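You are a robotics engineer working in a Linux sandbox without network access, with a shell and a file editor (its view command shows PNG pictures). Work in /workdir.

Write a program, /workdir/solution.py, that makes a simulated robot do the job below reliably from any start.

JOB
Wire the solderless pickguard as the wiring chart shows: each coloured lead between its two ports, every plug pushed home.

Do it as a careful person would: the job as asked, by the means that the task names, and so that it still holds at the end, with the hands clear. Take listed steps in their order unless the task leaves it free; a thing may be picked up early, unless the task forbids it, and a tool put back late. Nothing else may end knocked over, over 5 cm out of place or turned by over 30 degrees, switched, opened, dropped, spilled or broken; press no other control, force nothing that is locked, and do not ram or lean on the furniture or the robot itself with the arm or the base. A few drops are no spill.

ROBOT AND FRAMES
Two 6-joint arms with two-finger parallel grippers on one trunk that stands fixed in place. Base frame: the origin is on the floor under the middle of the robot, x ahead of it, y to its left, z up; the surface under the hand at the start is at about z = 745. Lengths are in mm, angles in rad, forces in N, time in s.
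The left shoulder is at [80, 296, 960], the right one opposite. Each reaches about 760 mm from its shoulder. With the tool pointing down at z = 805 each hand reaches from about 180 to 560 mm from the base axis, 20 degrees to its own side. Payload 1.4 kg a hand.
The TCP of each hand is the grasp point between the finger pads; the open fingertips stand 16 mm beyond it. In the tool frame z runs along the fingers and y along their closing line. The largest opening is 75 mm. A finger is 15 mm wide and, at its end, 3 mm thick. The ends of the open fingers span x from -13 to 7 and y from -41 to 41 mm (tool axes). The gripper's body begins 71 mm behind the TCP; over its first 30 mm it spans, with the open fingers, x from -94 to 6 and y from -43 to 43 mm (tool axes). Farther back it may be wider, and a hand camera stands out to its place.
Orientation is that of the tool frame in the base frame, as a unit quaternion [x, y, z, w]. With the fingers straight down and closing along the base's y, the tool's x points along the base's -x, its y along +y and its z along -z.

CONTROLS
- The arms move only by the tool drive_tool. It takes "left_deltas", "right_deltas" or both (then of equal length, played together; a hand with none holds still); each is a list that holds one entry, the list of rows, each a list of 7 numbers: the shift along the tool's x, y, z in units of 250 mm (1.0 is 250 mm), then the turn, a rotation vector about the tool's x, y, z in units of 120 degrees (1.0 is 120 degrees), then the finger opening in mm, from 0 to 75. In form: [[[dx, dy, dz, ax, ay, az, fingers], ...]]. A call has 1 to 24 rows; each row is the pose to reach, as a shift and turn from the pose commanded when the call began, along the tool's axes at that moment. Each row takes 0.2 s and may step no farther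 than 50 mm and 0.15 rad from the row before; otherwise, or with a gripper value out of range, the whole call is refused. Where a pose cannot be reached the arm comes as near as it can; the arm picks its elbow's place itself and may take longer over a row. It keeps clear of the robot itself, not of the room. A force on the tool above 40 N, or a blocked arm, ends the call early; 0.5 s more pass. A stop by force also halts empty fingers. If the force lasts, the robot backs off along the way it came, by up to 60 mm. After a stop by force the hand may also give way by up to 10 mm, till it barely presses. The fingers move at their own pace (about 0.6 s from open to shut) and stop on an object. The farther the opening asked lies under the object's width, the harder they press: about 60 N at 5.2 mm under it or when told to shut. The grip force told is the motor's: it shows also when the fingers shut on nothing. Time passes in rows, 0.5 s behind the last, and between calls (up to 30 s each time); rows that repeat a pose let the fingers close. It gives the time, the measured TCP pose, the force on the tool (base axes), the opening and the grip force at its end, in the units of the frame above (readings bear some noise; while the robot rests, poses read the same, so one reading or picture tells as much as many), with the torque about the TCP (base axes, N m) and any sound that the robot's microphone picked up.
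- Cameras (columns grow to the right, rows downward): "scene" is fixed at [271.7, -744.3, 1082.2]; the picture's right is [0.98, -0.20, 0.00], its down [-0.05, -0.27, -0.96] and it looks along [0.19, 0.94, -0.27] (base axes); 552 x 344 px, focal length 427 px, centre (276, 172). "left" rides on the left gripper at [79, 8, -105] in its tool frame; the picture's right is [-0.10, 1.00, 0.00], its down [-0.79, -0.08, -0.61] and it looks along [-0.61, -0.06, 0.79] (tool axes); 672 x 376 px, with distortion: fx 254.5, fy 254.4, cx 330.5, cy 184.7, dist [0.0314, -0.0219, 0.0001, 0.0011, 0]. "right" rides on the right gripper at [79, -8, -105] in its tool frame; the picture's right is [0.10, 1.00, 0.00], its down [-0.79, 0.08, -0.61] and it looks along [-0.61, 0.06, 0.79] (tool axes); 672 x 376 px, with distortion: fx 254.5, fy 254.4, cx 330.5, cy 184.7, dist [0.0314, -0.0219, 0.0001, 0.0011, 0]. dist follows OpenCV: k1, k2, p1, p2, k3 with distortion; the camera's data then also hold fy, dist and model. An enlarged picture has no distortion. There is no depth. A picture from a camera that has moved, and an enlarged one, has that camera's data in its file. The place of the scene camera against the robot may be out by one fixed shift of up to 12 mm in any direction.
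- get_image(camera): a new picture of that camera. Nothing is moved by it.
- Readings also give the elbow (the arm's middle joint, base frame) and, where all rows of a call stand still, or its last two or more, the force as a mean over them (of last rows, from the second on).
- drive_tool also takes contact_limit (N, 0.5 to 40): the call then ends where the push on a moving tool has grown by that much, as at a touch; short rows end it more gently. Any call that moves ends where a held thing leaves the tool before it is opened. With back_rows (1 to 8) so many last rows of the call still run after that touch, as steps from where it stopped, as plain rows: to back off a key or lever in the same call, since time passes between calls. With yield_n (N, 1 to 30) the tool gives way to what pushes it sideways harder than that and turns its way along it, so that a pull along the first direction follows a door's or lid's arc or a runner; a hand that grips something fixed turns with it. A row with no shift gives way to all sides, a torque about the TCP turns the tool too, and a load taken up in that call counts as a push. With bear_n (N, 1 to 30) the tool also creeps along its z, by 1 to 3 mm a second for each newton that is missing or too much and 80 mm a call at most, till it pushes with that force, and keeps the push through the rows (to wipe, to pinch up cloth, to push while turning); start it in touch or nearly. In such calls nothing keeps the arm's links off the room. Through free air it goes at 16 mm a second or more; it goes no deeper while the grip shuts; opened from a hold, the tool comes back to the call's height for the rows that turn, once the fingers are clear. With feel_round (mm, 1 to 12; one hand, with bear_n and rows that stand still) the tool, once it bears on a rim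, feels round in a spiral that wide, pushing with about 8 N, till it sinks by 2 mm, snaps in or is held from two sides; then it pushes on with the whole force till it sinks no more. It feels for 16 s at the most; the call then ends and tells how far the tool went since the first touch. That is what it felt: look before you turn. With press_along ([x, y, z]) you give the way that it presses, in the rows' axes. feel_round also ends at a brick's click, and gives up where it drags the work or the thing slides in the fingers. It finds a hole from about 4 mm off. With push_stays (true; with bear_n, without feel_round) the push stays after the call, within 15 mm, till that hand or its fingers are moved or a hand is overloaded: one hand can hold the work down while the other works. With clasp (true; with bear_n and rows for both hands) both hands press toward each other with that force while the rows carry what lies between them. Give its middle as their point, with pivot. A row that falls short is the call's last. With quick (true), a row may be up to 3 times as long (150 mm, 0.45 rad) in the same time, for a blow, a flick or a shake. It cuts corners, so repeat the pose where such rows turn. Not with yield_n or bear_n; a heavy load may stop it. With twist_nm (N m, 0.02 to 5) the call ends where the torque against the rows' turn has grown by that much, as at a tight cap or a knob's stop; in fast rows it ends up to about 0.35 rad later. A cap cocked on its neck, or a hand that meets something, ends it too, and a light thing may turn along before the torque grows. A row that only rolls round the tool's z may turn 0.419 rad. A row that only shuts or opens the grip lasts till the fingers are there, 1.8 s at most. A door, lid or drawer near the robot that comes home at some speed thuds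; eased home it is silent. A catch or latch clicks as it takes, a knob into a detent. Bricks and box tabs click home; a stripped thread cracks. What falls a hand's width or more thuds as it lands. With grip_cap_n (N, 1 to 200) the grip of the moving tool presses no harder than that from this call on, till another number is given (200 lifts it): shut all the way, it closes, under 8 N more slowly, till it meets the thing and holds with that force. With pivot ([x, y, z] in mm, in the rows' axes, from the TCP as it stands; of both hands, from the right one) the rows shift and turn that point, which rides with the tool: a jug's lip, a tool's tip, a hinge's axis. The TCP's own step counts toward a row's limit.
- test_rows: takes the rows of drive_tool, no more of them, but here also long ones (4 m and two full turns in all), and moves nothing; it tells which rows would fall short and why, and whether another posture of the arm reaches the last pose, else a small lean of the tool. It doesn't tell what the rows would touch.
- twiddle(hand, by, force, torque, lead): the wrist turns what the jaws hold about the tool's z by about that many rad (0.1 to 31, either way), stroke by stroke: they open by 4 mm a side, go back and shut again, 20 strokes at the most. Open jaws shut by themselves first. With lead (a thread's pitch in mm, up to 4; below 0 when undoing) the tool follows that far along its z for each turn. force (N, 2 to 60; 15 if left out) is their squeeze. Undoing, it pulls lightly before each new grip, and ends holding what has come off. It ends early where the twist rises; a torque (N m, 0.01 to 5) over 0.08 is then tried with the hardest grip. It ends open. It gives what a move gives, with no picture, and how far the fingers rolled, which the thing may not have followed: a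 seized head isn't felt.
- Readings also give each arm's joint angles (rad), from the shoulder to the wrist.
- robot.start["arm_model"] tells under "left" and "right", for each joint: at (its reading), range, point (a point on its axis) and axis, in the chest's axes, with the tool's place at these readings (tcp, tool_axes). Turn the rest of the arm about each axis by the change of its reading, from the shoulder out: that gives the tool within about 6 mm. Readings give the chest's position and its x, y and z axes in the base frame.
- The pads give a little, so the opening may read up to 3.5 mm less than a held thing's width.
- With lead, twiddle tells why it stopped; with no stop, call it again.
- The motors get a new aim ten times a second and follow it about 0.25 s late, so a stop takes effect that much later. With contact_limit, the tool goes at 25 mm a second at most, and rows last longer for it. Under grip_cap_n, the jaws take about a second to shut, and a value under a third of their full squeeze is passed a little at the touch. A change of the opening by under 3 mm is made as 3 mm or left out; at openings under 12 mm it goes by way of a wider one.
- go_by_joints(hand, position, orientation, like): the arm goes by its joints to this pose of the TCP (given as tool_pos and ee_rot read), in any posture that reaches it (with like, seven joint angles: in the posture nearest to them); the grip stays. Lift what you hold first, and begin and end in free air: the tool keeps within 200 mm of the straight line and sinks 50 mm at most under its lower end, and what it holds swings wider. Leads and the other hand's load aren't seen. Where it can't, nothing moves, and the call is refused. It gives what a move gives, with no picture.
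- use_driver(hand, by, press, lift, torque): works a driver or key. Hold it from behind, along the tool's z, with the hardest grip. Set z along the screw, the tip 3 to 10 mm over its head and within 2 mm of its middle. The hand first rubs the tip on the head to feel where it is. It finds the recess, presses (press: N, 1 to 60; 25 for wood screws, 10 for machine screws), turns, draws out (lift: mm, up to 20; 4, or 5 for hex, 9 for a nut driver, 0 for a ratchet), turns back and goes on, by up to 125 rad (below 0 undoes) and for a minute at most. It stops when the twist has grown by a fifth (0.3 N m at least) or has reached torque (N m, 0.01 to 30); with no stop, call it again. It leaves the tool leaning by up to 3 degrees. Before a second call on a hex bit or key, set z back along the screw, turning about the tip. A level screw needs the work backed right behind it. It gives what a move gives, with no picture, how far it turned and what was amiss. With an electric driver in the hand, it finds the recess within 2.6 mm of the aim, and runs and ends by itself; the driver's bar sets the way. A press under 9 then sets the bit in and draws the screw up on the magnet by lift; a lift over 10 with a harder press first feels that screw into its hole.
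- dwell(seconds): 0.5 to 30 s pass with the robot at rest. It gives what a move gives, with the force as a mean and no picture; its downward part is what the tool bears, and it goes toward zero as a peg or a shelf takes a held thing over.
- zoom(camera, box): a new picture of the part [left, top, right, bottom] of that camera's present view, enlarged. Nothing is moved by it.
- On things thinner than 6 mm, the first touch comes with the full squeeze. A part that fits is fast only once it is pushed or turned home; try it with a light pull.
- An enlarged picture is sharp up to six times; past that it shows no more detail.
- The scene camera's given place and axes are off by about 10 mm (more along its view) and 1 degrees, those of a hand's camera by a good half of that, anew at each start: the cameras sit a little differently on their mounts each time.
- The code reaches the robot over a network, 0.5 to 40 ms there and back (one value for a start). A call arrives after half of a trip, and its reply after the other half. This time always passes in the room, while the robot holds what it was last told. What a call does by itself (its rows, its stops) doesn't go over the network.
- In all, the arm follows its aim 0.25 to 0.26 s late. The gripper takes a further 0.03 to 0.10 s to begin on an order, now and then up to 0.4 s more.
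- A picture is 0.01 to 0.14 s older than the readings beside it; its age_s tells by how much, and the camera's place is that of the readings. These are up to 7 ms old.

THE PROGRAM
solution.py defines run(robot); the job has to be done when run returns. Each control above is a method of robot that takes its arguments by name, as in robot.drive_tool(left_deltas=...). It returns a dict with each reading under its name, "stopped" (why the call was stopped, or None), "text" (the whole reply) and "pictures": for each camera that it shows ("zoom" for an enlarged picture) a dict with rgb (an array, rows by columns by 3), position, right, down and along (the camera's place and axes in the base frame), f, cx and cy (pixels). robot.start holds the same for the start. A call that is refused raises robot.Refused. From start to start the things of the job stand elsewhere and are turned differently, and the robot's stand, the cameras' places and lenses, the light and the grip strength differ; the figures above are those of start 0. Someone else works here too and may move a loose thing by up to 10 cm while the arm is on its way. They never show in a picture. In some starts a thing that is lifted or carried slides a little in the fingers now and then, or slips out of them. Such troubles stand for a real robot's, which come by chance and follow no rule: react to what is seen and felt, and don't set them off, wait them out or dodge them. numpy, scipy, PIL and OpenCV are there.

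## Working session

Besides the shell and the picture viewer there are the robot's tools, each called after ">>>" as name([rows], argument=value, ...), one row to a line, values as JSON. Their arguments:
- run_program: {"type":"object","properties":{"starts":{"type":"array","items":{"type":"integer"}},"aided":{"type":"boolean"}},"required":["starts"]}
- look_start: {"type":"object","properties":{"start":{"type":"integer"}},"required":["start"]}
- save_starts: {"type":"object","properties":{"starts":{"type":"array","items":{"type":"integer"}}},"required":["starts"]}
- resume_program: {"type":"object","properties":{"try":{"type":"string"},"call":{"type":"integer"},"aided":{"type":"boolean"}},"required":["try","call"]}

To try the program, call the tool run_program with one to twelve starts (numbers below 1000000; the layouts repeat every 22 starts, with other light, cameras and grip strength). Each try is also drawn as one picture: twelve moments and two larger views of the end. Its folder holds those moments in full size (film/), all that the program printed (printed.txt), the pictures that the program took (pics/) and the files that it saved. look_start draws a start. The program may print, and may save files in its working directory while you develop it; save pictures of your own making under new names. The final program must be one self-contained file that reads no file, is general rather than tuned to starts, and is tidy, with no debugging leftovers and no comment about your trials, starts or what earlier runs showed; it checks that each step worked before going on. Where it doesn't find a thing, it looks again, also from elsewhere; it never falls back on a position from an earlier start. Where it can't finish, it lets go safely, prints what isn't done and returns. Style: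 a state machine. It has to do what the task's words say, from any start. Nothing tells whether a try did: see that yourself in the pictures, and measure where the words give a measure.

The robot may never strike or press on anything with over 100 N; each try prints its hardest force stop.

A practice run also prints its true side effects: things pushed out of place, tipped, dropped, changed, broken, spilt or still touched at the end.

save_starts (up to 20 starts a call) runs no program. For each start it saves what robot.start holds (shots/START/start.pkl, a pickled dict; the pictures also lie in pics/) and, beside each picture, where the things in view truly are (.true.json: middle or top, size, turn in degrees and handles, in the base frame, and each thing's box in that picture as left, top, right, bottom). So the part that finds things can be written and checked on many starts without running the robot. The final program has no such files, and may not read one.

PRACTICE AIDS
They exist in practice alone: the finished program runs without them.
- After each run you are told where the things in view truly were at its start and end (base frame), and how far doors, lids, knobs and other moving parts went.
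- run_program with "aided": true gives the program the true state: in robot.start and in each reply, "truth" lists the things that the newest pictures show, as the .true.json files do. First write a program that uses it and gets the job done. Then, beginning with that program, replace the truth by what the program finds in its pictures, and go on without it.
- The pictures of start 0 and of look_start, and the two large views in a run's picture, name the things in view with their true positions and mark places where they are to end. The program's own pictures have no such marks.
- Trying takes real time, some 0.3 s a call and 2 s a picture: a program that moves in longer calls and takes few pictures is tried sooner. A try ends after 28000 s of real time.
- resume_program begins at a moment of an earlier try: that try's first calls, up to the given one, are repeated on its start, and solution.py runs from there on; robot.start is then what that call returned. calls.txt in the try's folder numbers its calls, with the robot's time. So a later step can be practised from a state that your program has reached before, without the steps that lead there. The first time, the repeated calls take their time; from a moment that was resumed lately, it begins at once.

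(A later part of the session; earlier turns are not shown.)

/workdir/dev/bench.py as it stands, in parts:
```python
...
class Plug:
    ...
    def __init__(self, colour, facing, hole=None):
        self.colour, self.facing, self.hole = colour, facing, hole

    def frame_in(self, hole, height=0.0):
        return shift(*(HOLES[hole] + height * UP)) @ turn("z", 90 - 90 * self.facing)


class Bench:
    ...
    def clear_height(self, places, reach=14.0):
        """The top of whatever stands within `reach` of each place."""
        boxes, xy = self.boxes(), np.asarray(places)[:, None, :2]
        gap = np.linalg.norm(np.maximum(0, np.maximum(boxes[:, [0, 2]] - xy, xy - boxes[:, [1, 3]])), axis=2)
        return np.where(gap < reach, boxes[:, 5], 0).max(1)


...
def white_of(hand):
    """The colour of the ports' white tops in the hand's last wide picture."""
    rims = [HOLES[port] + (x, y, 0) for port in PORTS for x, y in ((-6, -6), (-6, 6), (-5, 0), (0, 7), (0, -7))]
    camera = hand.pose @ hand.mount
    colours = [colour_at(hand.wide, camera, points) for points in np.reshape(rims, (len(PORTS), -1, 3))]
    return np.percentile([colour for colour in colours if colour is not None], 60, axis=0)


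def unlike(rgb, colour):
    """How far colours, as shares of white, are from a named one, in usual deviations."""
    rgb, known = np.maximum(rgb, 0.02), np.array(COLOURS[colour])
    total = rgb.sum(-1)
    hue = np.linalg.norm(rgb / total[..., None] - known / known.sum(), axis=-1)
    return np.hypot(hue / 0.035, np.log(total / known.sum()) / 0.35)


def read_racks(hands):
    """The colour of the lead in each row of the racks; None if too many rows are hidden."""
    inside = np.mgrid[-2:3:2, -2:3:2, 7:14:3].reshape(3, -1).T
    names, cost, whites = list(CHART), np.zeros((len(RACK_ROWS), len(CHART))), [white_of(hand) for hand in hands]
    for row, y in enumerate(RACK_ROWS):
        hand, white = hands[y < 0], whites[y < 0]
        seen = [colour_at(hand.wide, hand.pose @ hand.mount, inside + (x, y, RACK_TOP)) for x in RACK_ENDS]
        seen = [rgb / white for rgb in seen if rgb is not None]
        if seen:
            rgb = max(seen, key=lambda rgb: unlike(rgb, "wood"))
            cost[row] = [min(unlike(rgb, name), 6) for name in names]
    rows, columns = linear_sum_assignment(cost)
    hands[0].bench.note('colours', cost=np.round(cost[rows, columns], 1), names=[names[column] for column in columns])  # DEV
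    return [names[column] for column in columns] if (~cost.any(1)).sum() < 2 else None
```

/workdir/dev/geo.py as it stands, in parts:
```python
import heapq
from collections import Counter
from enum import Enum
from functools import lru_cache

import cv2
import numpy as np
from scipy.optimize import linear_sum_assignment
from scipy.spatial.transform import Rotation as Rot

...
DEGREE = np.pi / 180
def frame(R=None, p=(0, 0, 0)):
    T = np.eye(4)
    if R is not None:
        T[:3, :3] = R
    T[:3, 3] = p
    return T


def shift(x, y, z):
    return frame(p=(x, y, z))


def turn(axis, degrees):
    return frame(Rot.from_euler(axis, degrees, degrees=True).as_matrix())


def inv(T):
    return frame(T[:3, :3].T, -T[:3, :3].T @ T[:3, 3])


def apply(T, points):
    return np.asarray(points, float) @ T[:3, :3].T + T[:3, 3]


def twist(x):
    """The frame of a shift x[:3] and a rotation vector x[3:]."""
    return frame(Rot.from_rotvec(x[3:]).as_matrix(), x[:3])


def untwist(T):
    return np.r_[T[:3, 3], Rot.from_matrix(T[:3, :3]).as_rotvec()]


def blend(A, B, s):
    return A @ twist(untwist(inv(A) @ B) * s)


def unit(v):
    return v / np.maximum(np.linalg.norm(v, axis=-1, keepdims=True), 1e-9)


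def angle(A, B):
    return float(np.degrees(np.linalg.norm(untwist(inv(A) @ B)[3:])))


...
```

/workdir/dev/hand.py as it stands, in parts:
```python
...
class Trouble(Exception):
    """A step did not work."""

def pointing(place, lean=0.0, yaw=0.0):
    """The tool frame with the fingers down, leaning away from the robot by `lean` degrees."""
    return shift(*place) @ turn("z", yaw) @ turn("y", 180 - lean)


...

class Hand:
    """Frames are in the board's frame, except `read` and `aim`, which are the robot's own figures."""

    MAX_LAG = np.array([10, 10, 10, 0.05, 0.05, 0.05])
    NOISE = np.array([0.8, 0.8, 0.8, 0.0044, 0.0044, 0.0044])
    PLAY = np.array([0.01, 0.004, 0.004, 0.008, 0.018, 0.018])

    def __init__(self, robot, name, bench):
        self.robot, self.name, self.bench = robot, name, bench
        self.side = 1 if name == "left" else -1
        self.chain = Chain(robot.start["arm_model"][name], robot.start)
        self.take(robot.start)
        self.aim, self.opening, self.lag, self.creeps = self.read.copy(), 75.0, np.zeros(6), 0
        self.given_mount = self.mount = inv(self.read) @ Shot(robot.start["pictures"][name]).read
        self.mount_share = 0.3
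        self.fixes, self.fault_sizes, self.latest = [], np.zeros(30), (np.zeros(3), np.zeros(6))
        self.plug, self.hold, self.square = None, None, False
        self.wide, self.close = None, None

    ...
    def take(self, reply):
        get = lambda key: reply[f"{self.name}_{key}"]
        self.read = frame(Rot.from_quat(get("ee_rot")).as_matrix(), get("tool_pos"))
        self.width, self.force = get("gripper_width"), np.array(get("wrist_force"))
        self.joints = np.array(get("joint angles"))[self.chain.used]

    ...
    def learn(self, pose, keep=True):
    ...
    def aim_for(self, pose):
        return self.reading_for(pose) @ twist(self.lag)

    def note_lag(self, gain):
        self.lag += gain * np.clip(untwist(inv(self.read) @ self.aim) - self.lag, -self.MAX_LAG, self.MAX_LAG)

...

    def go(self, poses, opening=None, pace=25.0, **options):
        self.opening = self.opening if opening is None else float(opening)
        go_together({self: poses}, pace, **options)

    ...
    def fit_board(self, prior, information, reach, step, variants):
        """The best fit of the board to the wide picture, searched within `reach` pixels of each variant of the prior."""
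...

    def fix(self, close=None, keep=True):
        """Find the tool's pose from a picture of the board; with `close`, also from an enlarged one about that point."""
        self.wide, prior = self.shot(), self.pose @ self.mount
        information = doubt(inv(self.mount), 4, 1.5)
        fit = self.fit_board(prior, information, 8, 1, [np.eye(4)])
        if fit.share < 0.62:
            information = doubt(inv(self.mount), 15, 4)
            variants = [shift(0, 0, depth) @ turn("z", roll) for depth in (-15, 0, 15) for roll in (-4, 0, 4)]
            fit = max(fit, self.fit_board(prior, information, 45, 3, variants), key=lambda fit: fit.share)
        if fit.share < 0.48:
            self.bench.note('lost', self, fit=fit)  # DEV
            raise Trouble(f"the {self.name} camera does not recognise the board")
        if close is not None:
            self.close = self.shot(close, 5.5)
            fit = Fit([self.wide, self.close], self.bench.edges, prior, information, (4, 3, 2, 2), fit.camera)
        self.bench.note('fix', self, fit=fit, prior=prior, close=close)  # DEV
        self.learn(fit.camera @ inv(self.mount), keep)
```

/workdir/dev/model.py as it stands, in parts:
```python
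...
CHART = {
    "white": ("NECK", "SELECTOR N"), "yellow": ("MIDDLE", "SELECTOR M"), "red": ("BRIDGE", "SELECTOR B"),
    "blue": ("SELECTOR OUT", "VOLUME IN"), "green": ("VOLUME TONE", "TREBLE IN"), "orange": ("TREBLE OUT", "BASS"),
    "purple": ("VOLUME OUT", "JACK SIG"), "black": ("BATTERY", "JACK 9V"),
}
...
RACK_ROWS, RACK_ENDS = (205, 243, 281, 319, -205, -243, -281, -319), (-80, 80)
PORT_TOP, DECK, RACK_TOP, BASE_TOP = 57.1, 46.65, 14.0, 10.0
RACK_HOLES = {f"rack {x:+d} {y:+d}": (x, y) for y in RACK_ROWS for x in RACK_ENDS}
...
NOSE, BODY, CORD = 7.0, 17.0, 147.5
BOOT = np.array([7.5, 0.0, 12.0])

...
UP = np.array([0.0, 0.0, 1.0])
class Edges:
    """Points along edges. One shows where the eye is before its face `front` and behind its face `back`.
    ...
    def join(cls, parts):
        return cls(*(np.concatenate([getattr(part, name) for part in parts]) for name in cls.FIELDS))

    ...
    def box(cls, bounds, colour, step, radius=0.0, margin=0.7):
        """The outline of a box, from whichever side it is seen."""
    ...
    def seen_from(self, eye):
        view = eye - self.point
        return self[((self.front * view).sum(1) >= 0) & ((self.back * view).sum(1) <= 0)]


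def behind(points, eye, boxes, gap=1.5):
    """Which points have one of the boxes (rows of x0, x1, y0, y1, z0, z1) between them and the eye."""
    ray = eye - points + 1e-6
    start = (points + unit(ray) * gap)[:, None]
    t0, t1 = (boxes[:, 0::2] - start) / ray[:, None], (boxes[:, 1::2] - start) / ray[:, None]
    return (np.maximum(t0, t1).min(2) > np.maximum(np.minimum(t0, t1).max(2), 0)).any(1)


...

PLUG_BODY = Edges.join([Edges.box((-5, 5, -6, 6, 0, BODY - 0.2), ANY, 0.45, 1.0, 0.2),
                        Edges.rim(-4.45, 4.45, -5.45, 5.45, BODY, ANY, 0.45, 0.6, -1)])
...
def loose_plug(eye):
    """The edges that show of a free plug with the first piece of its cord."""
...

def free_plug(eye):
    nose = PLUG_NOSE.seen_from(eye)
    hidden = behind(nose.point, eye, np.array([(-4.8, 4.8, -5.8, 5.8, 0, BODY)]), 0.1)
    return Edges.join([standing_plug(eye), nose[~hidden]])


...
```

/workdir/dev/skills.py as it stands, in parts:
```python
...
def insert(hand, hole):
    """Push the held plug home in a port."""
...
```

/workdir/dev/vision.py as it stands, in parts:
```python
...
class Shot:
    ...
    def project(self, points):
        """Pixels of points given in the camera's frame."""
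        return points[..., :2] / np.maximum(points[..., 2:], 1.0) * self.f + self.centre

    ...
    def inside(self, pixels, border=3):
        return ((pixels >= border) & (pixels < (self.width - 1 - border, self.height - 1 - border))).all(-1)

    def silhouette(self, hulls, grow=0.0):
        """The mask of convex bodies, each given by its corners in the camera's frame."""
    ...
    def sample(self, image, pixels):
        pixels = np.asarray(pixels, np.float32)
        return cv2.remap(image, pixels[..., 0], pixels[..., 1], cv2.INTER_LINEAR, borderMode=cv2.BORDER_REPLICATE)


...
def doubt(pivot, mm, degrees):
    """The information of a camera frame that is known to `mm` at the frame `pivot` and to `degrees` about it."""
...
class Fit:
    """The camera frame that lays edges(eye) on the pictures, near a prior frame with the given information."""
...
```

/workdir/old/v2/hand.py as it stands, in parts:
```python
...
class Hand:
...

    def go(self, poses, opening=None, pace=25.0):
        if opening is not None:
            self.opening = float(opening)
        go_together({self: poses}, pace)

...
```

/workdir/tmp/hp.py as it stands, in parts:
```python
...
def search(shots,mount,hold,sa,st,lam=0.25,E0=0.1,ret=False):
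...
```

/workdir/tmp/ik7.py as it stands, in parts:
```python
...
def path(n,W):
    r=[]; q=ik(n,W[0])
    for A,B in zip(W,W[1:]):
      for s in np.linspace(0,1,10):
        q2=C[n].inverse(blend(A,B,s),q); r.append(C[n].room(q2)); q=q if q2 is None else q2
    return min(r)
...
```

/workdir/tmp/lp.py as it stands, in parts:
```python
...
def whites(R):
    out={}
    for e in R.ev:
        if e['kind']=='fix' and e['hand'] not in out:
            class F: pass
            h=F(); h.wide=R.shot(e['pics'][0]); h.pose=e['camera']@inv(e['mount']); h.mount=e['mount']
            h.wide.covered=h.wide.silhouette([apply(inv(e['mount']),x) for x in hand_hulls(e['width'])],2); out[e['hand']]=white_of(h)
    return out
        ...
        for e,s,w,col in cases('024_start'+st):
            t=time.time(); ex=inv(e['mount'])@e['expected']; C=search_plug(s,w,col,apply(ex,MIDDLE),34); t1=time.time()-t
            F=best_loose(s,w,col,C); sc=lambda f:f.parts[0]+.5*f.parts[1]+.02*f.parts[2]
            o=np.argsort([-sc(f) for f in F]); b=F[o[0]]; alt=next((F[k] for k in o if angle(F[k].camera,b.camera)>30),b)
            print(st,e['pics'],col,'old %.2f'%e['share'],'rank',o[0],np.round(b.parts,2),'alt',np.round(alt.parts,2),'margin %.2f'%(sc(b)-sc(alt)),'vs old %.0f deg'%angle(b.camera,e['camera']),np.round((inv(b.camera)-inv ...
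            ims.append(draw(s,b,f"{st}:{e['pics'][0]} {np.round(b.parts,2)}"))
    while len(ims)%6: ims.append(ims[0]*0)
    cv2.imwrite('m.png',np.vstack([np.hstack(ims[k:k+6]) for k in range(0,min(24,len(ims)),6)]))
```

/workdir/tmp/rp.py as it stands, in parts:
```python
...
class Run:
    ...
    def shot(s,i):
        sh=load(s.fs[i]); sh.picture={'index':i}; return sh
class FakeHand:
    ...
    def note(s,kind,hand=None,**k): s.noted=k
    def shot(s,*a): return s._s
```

View /workdir/tmp/m.png

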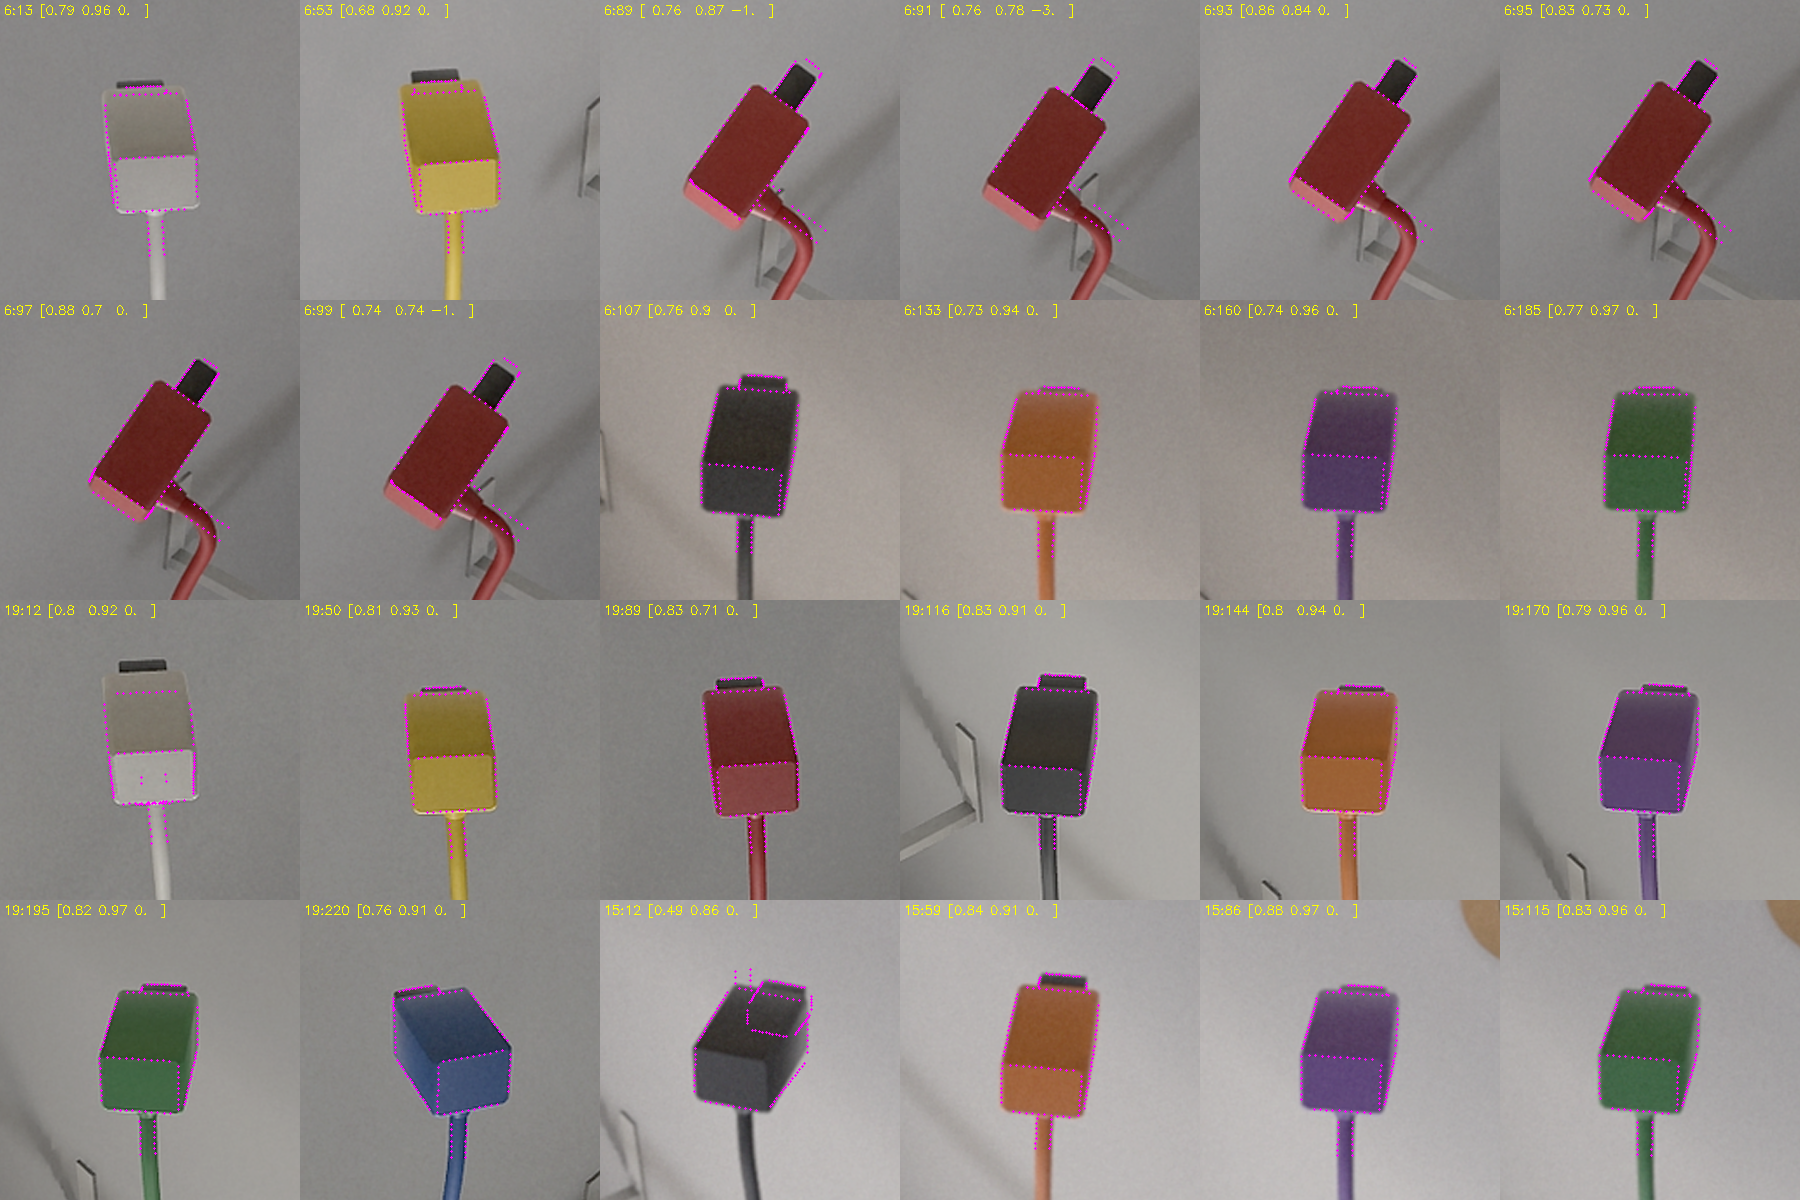

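```bash
cd /workdir/dev; cat > plugs.py <<'EOF'
from bench import *

# ---------------------------------------------------------------------------
# Seeing plugs: in a hole, between the pads, and free
# ---------------------------------------------------------------------------

MIDDLE = np.array([0.0, 0.0, 8.5])
BODY_MAP, NOSE_MAP = 8, 9


def colour_maps(rgb, colour):
    """From 1 to 0: how like a lead's colour some colours (as shares of white) are, and how unlike black."""
    return 1 / (1 + (unlike(rgb, colour) / 3.5) ** 4), 1 - 1 / (1 + (rgb.mean(-1) / 0.33) ** 6)


def plug_marks(eye):
    """Points on and around a plug, seen from a place: for each the map that counts there, and its weight."""
    body = np.vstack([np.mgrid[-3:4:6, -4:5:8, 2:16:6.5].reshape(3, -1).T, BOOT + np.outer((0, 3), (1, 0, 0))])
    nose = np.mgrid[0:1, -2:3:2, -6:-1:2].reshape(3, -1).T
    nose = nose[~behind(nose, eye, np.array([(-5.8, 5.8, -6.8, 6.8, -0.8, BODY)]), 0)]
    rim = Edges.box((-5, 5, -6, 6, 0, BODY), ANY, 4).seen_from(eye)
    outward = unit(np.cross(rim.along, eye - rim.point))
    around = rim.point + 2 * outward * np.sign((outward * rim.out).sum(1, keepdims=True))
    parts = (body, BODY_MAP, 0.4 / len(body)), (around, BODY_MAP, -0.4 / len(around)), (nose, NOSE_MAP, -0.02)
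    return (np.vstack([points for points, _, _ in parts]),
            *(np.concatenate([np.full(len(part[0]), part[k]) for part in parts]) for k in (1, 2)))


@lru_cache(None)
def plug_looks():
    """A free plug in many attitudes, seen along z: its turn, and for each of its features a place, a map and a weight."""
    looks = []
    for k in range(200):
        view = Rot.from_euler("YZ", (np.arccos(1 - (k + 0.5) / 100), 2.39996 * k)).as_matrix()
        eye = MIDDLE - 180 * view[2]
        edges, (marks, kinds, weights) = loose_plug(eye), plug_marks(eye)
        length = np.linalg.norm(np.cross(edges.along, view[2]), axis=1) * np.where(edges.point[:, 2] < 0, 0.6, 1)
        edges = edges[np.searchsorted(length.cumsum(), (np.arange(50) + 0.5) / 50 * length.sum())]
        points = np.vstack([edges.point + unit(edges.out) * edges.round[:, None], marks]) - MIDDLE
        points /= 1 + points @ view[2][:, None] / 180
        for roll in range(0, 360, 12):
            R = turn("z", roll)[:3, :3] @ view
            directions = np.round(np.arctan2(edges.along @ R[1], edges.along @ R[0]) / np.pi * 8).astype(int) % 8
            looks.append((R, points @ R[:2].T, np.r_[directions, kinds], np.float32([0.02] * 50 + [*weights])))
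    return looks


def feature_maps(shot, white, colour, plane, half):
    """For each square mm of a plane before the camera: the edges in eight directions, and the colour maps."""
    grid = np.mgrid[-half:half + 1, -half:half + 1, 0:1].reshape(3, 2 * half + 1, -1).T
    pixels = shot.project(apply(plane, grid))
    rgb = shot.sample(cv2.GaussianBlur(shot.smooth, (0, 0), 0.4 * shot.f / plane[2, 3]), pixels)
    gx, gy = (cv2.Sobel(np.log(rgb + 12), -1, *d, ksize=1) for d in ((1, 0), (0, 1)))
    change = np.array([np.linalg.norm(gy * np.cos(a) - gx * np.sin(a), axis=2) for a in np.arange(8) * np.pi / 8])
    change = np.maximum(0, change - np.roll(change, 4, 0))
    maps = np.float32([*(cv2.GaussianBlur(c / (c + 0.15), (0, 0), 0.5) for c in change), *colour_maps(rgb / white, colour)])
    return maps * (shot.inside(pixels) & (shot.sample(shot.covered, pixels) == 0))


def guess_plugs(shot, white, colour, point, reach):
    """Frames that a plug may have in the camera's frame, within `reach` mm of the line of sight to a point."""
    right = unit(np.cross((0, 1, 0), point))
    plane, found, guesses = frame(np.c_[right, np.cross(unit(point), right), unit(point)], point), [], []
    windows = sliding_window_view(feature_maps(shot, white, colour, plane, reach + 25), (2 * reach + 1,) * 2, (1, 2))
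    for R, places, kinds, weights in plug_looks():
        for scale in (0.88, 1.0, 1.14):
            x, y = np.round(places.T * scale).astype(int) + 25
            score = np.tensordot(weights, windows[kinds, y, x], 1)
            found.append((score.max(), np.unravel_index(score.argmax(), score.shape), scale, R))
    for _, (row, column), scale, R in sorted(found, key=lambda item: -item[0])[:500]:
        plug = frame(plane[:3, :3] @ R, apply(plane, (column - reach, row - reach, 0)) / scale) @ shift(*-MIDDLE)
        if len(guesses) < 40 and all(angle(plug, other) > 20 or np.linalg.norm((plug - other)[:2, 3]) > 8 for other in guesses):
            guesses.append(plug)
    return guesses


def fit_loose(shot, white, colour, start):
    """A fit of a free plug from a guess of its frame. Its `merit` also counts the colours."""
    fit = Fit([shot], loose_plug, inv(start), doubt(start @ shift(*MIDDLE), 12, 10), (10, 8, 6, 4, 3, 2, 2))
    marks, kinds, weights = plug_marks(fit.camera[:3, 3])
    body, nose = colour_maps(shot.sample(shot.smooth, shot.project(apply(inv(fit.camera), marks))[None])[0] / white, colour)
    fit.merit = fit.share + weights @ np.where(kinds == BODY_MAP, body, nose) + 0.0004 * min(fit.count, 250)
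    return fit


def best_loose(shot, white, colour, starts):
    fits = [fit_loose(shot, white, colour, start) for start in starts]
    alike = [turn("z", yaw) @ turn("x", flip) for yaw in (0, 90, 180, 270) for flip in (0, 180)]
    near = [turn(axis, degrees) for axis in "xyz" for degrees in (-12, 12)]
    for turns in (alike, near):
        for best in sorted(fits, key=lambda fit: fit.merit)[-2:]:
            fits += [fit_loose(shot, white, colour, inv(best.camera) @ shift(*MIDDLE) @ T @ shift(*-MIDDLE)) for T in turns]
    return fits
EOF
sed -i 's/^from scipy.optimize/from numpy.lib.stride_tricks import sliding_window_view\nfrom scipy.optimize/' geo.py
cd ../tmp; python - <<'EOF'
s=open('lp.py').read()
s=s.replace("search_plug","guess_plugs").replace("sc=lambda f:f.parts[0]+.5*f.parts[1]+.02*f.parts[2]","sc=lambda f:f.merit").replace("np.round(b.parts,2)","np.round([b.share,b.merit],2)").replace("np.round(alt.parts,2)","np.round([alt.share,alt.merit],2)")
s=s.replace("            print(st,e['pics']","            N+=1; first=next((k for k,f in enumerate(F) if angle(f.camera,e['camera'])<10),-1); ranks.append(first)\n            if angle(b.camera,e['camera'])<10: continue\n            print(first,st,e['pics']").replace("ims=[]\n    for st","ims=[]; N=0; ranks=[]\n    for st").replace("    while len(ims)%6","    print(N,ranks)\n    while len(ims)%6")
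open('lp.py','w').write(s)
EOF
python lp.py 6 19 15 5 0 3 13| cut -c1-250
```

```text
looks 0.47129249572753906
-1 6 [89] red old 0.28 rank 61 [0.76 1.22] alt [0.73 1.15] margin 0.06 vs old 121 deg [ 11.8  -6.4 -44.4] vs exp 94 2.0/2.8s
-1 6 [91] red old 0.34 rank 63 [0.87 1.28] alt [0.76 1.14] margin 0.14 vs old 80 deg [  2.4   3.8 -34.9] vs exp 83 2.0/2.8s
-1 6 [93] red old 0.25 rank 62 [0.87 1.29] alt [0.73 1.16] margin 0.13 vs old 65 deg [ -0.2   2.1 -19.8] vs exp 83 2.0/2.8s
-1 6 [95] red old 0.35 rank 35 [0.86 1.24] alt [0.75 1.12] margin 0.12 vs old 75 deg [  1.1   3.7 -31.7] vs exp 83 2.1/2.9s
-1 6 [97] red old 0.16 rank 44 [0.88 1.25] alt [0.78 1.09] margin 0.16 vs old 70 deg [  1.4   3.9 -12.3] vs exp 84 2.0/2.7s
-1 6 [99] red old 0.29 rank 60 [0.76 1.15] alt [0.76 1.11] margin 0.03 vs old 72 deg [  1.2  -0.5 -18.5] vs exp 88 1.9/2.7s
56 [19, 0, -1, -1, -1, -1, -1, -1, 0, 0, 0, 0, 3, 3, 2, 3, 0, 21, 3, 1, 3, 0, 1, 40, 0, 0, 1, 1, 0, 0, 0, 0, 0, 0, 0, 0, 0, 1, 1, 0, 1, 0, 0, 1, 1, 2, 0, 10, 0, 4, 2, 1, 1, 1, 0, 0]
```

```bash
cd /workdir/dev; python - <<'EOF'
s=open('model.py').read()
s=s[:s.index('\n\ndef free_plug')]
s=s.replace('''PLUG_BODY = Edges.join''','''def hand_points(opening):
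    """Points all over a gripper and its camera, in the tool's frame."""
    fingers = [(x, side * (opening / 2 + y), 16 - back) for back in range(0, 71, 14) for side in (-1, 1)
               for x in np.linspace(7, -6 - back, 2 + back // 14) for y in (0, 3.5 + back / 4)]
    boxes = np.mgrid[-94:9:17, -51:52:17, -200:-55:18], np.mgrid[24:100:18, -34:35:17, -135:-80:18]
    return np.vstack([fingers, *(box.reshape(3, -1).T for box in boxes)])


PLUG_BODY = Edges.join''')
s=s.replace("BOOT = np.array([7.5, 0.0, 12.0])","BOOT, MIDDLE = np.array([7.5, 0.0, 12.0]), np.array([0.0, 0.0, 8.5])")
open('model.py','w').write(s)

s=open('geo.py').read()
s=s.replace("import heapq\n","import heapq\nimport re\n").replace("from scipy.spatial.transform","from scipy.spatial.distance import cdist\nfrom scipy.spatial.transform")
s=s.replace('''def inv(T):''','''def about(point, T):
    """The same motion, about another point than the origin."""
    return shift(*point) @ T @ shift(*-point)


def inv(T):''')
open('geo.py','w').write(s)

s=open('hand.py').read()
a,b=s.index('def pointing'),s.index('class Hand:')
s=s[:a]+'''class OutOfReach(Trouble):
    """An arm fell short of a row; `row` tells of which."""

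    def __init__(self, name, row):
        super().__init__(f"the {name} hand cannot reach where it is to go")
        self.row = row


def pointing(place, lean=0.0, yaw=0.0):
    """The tool frame with the fingers down, leaning away from the robot by `lean` degrees."""
    return shift(*place) @ turn("z", yaw) @ turn("y", 180 - lean)


def play(moves):
    """Play a row for each aim in `moves`, a list of aims for each hand."""
    lead = next(iter(moves))
    for first in range(0, len(moves[lead]), 24):
        parts = {hand: aims[first:first + 24] for hand, aims in moves.items()}
        reply = lead.robot.drive_tool(**{f"{hand.name}_deltas": [[hand.row(aim) for aim in part]] for hand, part in parts.items()})
        short = re.search(r"(left|right) hand out of reach\\D*(\\d+)", reply["text"])
        for hand in lead.bench.hands:
            hand.take(reply)
        lead.bench.sounds += " ".join(re.findall(r"heard:.*", reply["text"]))
        for hand, part in parts.items():
            hand.aim = hand.read @ twist(hand.lag) if reply["stopped"] or short else part[-1]
        lead.bench.note('drive', lead, reply=reply)  # DEV
        if reply["stopped"]:
            raise Trouble(reply["stopped"])
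        if short:
            raise OutOfReach(short[1], first + int(short[2]) - 1)


def rows_through(moves, pace):
    """Fill in rows between the aims, as many for each hand."""
    rows = {hand: [] for hand in moves}
    for aims in zip(*moves.values()):
        starts = [rows[hand][-1] if rows[hand] else hand.aim for hand in moves]
        steps = np.array([untwist(inv(start) @ aim) for start, aim in zip(starts, aims)])
        n = int((np.linalg.norm(steps.reshape(-1, 2, 3), axis=2) / (pace, 0.11)).max()) + 1
        for hand, start, aim in zip(moves, starts, aims):
            rows[hand] += [blend(start, aim, (k + 1) / n) for k in range(n)]
    return rows


def go_together(moves, pace=25.0):
    """Take one hand or both through free air along poses. A piece of the way that is out of reach is cut."""
    rows = rows_through({hand: [hand.aim_for(pose) for pose in poses] for hand, poses in moves.items()}, pace)
    for cut in (2, 3, 4, 6, None):
        try:
            play(rows)
            break
        except OutOfReach as trouble:
            if all(np.linalg.norm((hand.aim - aims[-1])[:3, 3]) < 12 for hand, aims in rows.items()):
                break
            if cut is None:
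                raise
            rows = rows_through({hand: aims[trouble.row + cut:] or aims[-1:] for hand, aims in rows.items()}, pace)
    for hand in moves:
        hand.note_lag(0.4)
        hand.creeps = 0


'''+s[b:]
s=s.replace('''    def go(self, poses, opening=None, pace=25.0, **options):
        self.opening = self.opening if opening is None else float(opening)
        go_together({self: poses}, pace, **options)''','''    def go(self, poses, opening=None, pace=25.0):
        self.opening = self.opening if opening is None else float(opening)
        go_together({self: poses}, pace)''')
s=s.replace("self.wide, self.close = None, None","self.wide, self.close, self.white = None, None, None")
a=s.index('    def fix(self')
s=s[:a]+'''    def fix(self, close=None, keep=True):
        """Find the tool's pose from a picture of the board; with `close`, also from an enlarged one about that point."""
        self.wide, prior = self.shot(), self.pose @ self.mount
        fit = self.fit_board(prior, doubt(inv(self.mount), 4, 1.5), 8, 1, [np.eye(4)])
        if fit.share < 0.62:
            variants = [shift(0, 0, depth) @ turn("z", roll) for depth in (-15, 0, 15) for roll in (-4, 0, 4)]
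            fit = max(fit, self.fit_board(prior, doubt(inv(self.mount), 15, 4), 45, 3, variants), key=lambda fit: fit.share)
        if fit.share < 0.48:
            self.bench.note('lost', self, fit=fit)  # DEV
            raise Trouble(f"the {self.name} camera does not recognise the board")
        if close is not None:
            fit = self.look_closely(close, fit.camera)
        self.bench.note('fix', self, fit=fit, prior=prior, close=close)  # DEV
        self.learn(fit.camera @ inv(self.mount), keep)

    def look_closely(self, point, camera):
        """Enlarge the view about a point, and fit the board to that and to the wide picture."""
        self.close = self.shot(point, 5.5)
        return Fit([self.wide, self.close], self.bench.edges, camera, doubt(inv(self.mount), 4, 1.5), (4, 3, 2, 2))
'''
open('hand.py','w').write(s)

s=open('bench.py').read()
s=s.replace('''    names, cost, whites = list(CHART), np.zeros((len(RACK_ROWS), len(CHART))), [white_of(hand) for hand in hands]
    for row, y in enumerate(RACK_ROWS):
        hand, white = hands[y < 0], whites[y < 0]
''','''    names, cost = list(CHART), np.zeros((len(RACK_ROWS), len(CHART)))
    for row, y in enumerate(RACK_ROWS):
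        hand = hands[y < 0]
''').replace("seen = [rgb / white for rgb","seen = [rgb / hand.white for rgb")
s=s.replace('''        self.colour, self.facing, self.hole = colour, facing, hole
''','''        self.colour, self.facing, self.hole = colour, facing, hole
        self.proud = False
''')
open('bench.py','w').write(s)

s=open('plugs.py').read()
s=s.replace("MIDDLE = np.array([0.0, 0.0, 8.5])\n","")
s=s.replace('''BODY_MAP, NOSE_MAP = 8, 9
''','''BODY_MAP, NOSE_MAP = 8, 9


def sight_standing(hand, plug, camera):
    """The frame of a plug in its hole, from the last enlarged picture; None if it is not there."""
    fits, loose = [], plug.hole in RACK_HOLES
    for yaw in (0, -18, 18) if loose else (0,):
        prior = inv(plug.frame_in(plug.hole) @ turn("z", yaw)) @ camera
        information = doubt(inv(prior), *(((1.2, 1.2, 0.4), (4, 4, 10)) if loose else ((0.05, 0.3, 1.5), (1, 0.3, 2))))
        fits.append(Fit([hand.close], standing_plug, prior, information, (14, 10, 6, 4, 3, 2, 2)))
    best = max(fits, key=lambda fit: fit.good)
    hand.bench.note('standing', hand, fit=best, plug=plug, frame=camera @ inv(best.camera))  # DEV
    return camera @ inv(best.camera) if best.share > 0.36 and best.count > 50 else None


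def sight_held(hand):
    """Find how the plug sits between the pads, from its four level edges in the last enlarged picture.

    How far it is from the camera hardly shows, and is kept; but a long shift is taken as a slide along its axis.
    """
    shot, eye, middle = hand.close, hand.mount[:3, 3], apply(hand.hold, MIDDLE)
    sight = unit((middle - eye) * (1, 0, 1))
    across, steps, clear = np.cross((0, 1, 0), sight), np.arange(-24, 24, 0.1), []
    for strip in (np.arange(-2.4, 2.5, 0.2), np.r_[-5.1:-4.1:0.1, 4.2:5.2:0.1]):
        grid = middle + steps[:, None, None] * across + strip[:, None] * (0, 1, 0)
        profile = np.log(shot.sample(shot.smooth, shot.project(apply(inv(hand.mount), grid))) + 12).mean(1)
        change = np.linalg.norm(np.roll(profile, 3, 0) - np.roll(profile, -3, 0), axis=1)
        clear.append(change / (change + 0.17))
    corners = (-1.6, 0, -6.6), (-4, 0, 1), (-4.45, 0, BODY), (4, 0, 15.8)
    tilts, shifts = np.arange(-15, 15.1, 0.5), np.arange(-7, 7.01, 0.1)
    seen = np.array([apply(about(middle, turn("y", tilt)) @ hand.hold, corners) for tilt in tilts]) - eye
    places = (seen @ across + (0.4, 1, 0, -1)) / (seen @ sight) * ((middle - eye) @ sight)
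    score = sum(np.interp(places[:, k, None] + shifts, steps, profile)
                for k, profile in enumerate((clear[0], clear[1], (clear[0] + clear[1]) / 2, clear[1])))
    i, j = np.unravel_index((score - 0.03 * shifts ** 2 - 0.013 * tilts[:, None] ** 2).argmax(), score.shape)
    near, axis = np.clip(shifts[j], -2, 2), hand.hold[:3, 2]
    hand.hold = shift(*(near * across + (shifts[j] - near) * axis / (axis @ across))) @ about(middle, turn("y", tilts[i])) @ hand.hold
    hand.bench.note('held', hand, hold=hand.hold, a=shifts[j], t=tilts[i], sc=score[i, j], pics=[shot.picture['index']])  # DEV
''')
a=s.index('def guess_plugs')
s=s[:a]+'''def guess_plugs(shot, white, colour, expected, reach, spread):
    """Frames that a plug may have in the camera's frame, within `reach` mm and `spread` degrees of an expected one."""
    point, found, guesses = apply(expected, MIDDLE), [], []
    right = unit(np.cross((0, 1, 0), point))
    plane = frame(np.c_[right, np.cross(unit(point), right), unit(point)], point)
    windows = sliding_window_view(feature_maps(shot, white, colour, plane, reach + 25), (2 * reach + 1,) * 2, (1, 2))
    attitude = (inv(plane) @ expected)[:3, :3]
    for R, places, kinds, weights in plug_looks():
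        for scale in (0.88, 1.0, 1.14) if (R * attitude).sum() > 0.99 + 2 * np.cos(spread * DEGREE) else ():
            x, y = np.round(places.T * scale).astype(int) + 25
            score = np.tensordot(weights, windows[kinds, y, x], 1)
            found.append((score.max(), np.unravel_index(score.argmax(), score.shape), scale, R))
    for _, (row, column), scale, R in sorted(found, key=lambda item: -item[0])[:500]:
        plug = frame(plane[:3, :3] @ R, apply(plane, (column - reach, row - reach, 0)) / scale) @ shift(*-MIDDLE)
        if all(angle(plug, other) > 20 or np.linalg.norm((plug - other)[:2, 3]) > 8 for other in guesses):
            guesses.append(plug)
        if len(guesses) > spread / 5:
            break
    return guesses


def fit_loose(shot, white, colour, start):
    """A fit of a free plug from a guess of its frame. Its `merit` also counts the colours."""
    fit = Fit([shot], loose_plug, inv(start), doubt(start @ shift(*MIDDLE), 12, 10), (10, 8, 6, 4, 3, 2, 2))
    marks, kinds, weights = plug_marks(fit.camera[:3, 3])
    body, nose = colour_maps(shot.sample(shot.smooth, shot.project(apply(inv(fit.camera), marks))[None])[0] / white, colour)
    fit.merit = fit.share + weights @ np.where(kinds == BODY_MAP, body, nose) + 0.0004 * min(fit.count, 250)
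    return fit


def sight_loose(hand, colour, expected, reach, spread, trust):
    """The frame of a free plug, or None. It is searched within `reach` mm and `spread` degrees of an expected frame.

    The plug's body looks alike from several sides; `trust` is how much the expected attitude counts among them.
    """
    camera = hand.pose @ hand.mount
    expected = inv(camera) @ expected
    shot = hand.shot(apply(hand.mount @ expected, MIDDLE), np.clip(0.72 * expected[2, 3] / (reach + 14), 1.5, 5.5))
    merit = lambda fit: fit.merit - trust * min(1, angle(inv(fit.camera), expected) / 60)
    fits = [fit_loose(shot, hand.white, colour, guess) for guess in guess_plugs(shot, hand.white, colour, expected, reach, spread)]
    alike = [turn("z", yaw) @ turn("x", flip) for yaw in (0, 90, 180, 270) for flip in (0, 180)]
    for turns in (alike, [turn(axis, degrees) for axis in "xyz" for degrees in (-12, 12)]):
        fits += [fit_loose(shot, hand.white, colour, inv(best.camera) @ about(MIDDLE, T))
                 for best in sorted(fits, key=merit)[-2:] for T in turns]
    best = max(fits, key=merit)
    hand.bench.note('loose', hand, fit=best, frame=camera @ inv(best.camera), expected=expected, merit=best.merit, colour=colour, white=hand.white)  # DEV
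    return camera @ inv(best.camera) if best.share > 0.45 and best.merit > 0.7 and best.count > 80 else None


def patches(hand, colour):
    """Places where the last wide picture shows a patch of a lead's colour, about as big as a plug; the clearest first."""
    shot, camera, bench = hand.wide, hand.pose @ hand.mount, hand.bench
    grid = np.mgrid[-190:136:2, -430:380:2, 0:1][..., 0].transpose(1, 2, 0).astype(float)
    places, boxes = grid.reshape(-1, 3), bench.boxes()
    places[:, 2] = bench.clear_height(places, 0.1) + 7
    seen = apply(inv(camera), grid)
    pixels = shot.project(seen)
    sockets = [apply(inv(camera), [*product(*box.reshape(3, 2))]) for box in boxes if box[5] >= PORT_TOP]
    hidden = shot.covered | shot.silhouette([hull for hull in sockets if hull[:, 2].min() > 10], 1)
    shown = shot.inside(pixels) & (seen[..., 2] > 50) & (shot.sample(hidden, pixels) == 0)
    shown &= ~behind(places, camera[:3, 3], boxes).reshape(shown.shape)
    like = np.float32(colour_maps(shot.sample(shot.smooth, pixels) / hand.white, colour)[0] * shown)
    score = cv2.blur(cv2.erode(like, np.ones((3, 3))), (3, 3)) - 1.2 * cv2.blur(like, (19, 19))
    peaks = (score > 0.2) & (score >= cv2.dilate(score, np.ones((19, 19))))
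    return grid[peaks][np.argsort(-score[peaks])][:5]
'''
open('plugs.py','w').write(s)
s=open('geo.py').read()
s=s.replace("from functools import lru_cache\n","from functools import lru_cache\nfrom itertools import product\n")
open('geo.py','w').write(s)
EOF
cd ../tmp; cat > t1.py <<'EOF'
import sys; sys.path.insert(0,'/workdir/dev')
from plugs import *
np.set_printoptions(precision=2,suppress=True)
PADS = np.array([0.5, 0.0, 10.5])
for lean in (8,12,24,30):
  for f in (0,180):
    hold=inv(pointing(10.5*UP,lean)@shift(*-PADS))@turn('z',f); s=1
    pose = pointing((0, 0, 0), 78) @ turn("z", -78 * s * np.sign(hold[0, 0])); back=-(pose@hold)[:3,0]
    print(lean,f,58*s-np.degrees(np.arctan2(back[1],back[0])),back)
EOF
python t1.py; cat pl2.py
```

```text
8 0 -42.46647163319959 [-0.18  0.97 -0.17]
8 180 -21.53352836680041 [0.18 0.97 0.17]
12 0 -46.399634238798924 [-0.25  0.96 -0.16]
12 180 -17.600365761201076 [0.25 0.96 0.16]
24 0 -58.07812802052047 [-0.44  0.89 -0.1 ]
24 180 -5.921871979479548 [0.44 0.89 0.1 ]
30 0 -63.86273929621946 [-0.53  0.85 -0.07]
30 180 -0.1372607037805622 [0.53 0.85 0.07]
import sys,pickle,time; sys.path.insert(0,'/workdir/dev')
import plan
from plan import *
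class Rb: start=pickle.load(open('shots/0/start.pkl','rb'))
if len(sys.argv)>1: plan.CATCH_LEAN=int(sys.argv[1])
for x,y in ((420,45),(470,-5),(470,45),(470,-105),(420,-105),(370,45),(470,-55),(370,-55),(370,-5),(420,95),(470,95),(370,95),(370,-105)):
    b=Bench(); b.base=inv(shift(x,y,739)); b.hands=[Hand(Rb,n,b) for n in('left','right')]
    P=Planner(b); o=P.order(); print(x,y,o,[round(h.room(pointing((-45,190*h.side,220),5)),2) for h in b.hands],[round(P.nearest_hand(np.array([-75,yy,51]))[1].room(pointing((-75,yy,170),15)),2) for yy in(40,-90)])
    taken=frozenset();out=[]
    for col in o:
        p=P.first_ports(col,taken); s=col+' '
        if p is None: s+='NONE'
        else:
            s+='/'.join(f'{a}@{P.lean[h,a]}' for h,a in zip(b.hands,p))
            final=set(p)==set(CHART[col]); k=next(i for i,h in enumerate(b.hands) if (h.side==outward(col))!=final); h2=b.hands[1-k]
            rm=[h2.room(shift(*(HOLES[p[k]]+(0,APART*h2.side,z)))@turn('x',-t*h2.side)@inv(upright_hold(P.lean[h2,p[1-k]]))) for z,t in((80,26),(50,32))]+[b.hands[k].room(shift(*(HOLES[p[k]]+75*UP))@turn('x',12*h2.side)@inv(upright_hold(P.lean[b.hands[k],p[k]])))]
            if min(rm)<0.03: s+=f' [WAIT {np.round(rm,2)}]'
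            while set(p)!=set(CHART[col]):
                n=P.walks(CHART[col],taken)[p][1]; k=int(n[0]==p[0]); l,h=P.mover(p[k],n[k]); s+=f' [{p[k]}>{n[k]} {h.name[0]}{l}]'; p=n
                if set(p)==set(CHART[col]): s+=' detour %.2f'%h.room(shift(*(HOLES[p[1-k]]+(0,100*outward(col),50)))@inv(upright_hold(l)))
        out.append(s); taken|=set(CHART[col])
    print('    ','\n     '.join(x for x in out if '[' in x or 'NONE' in x))
```

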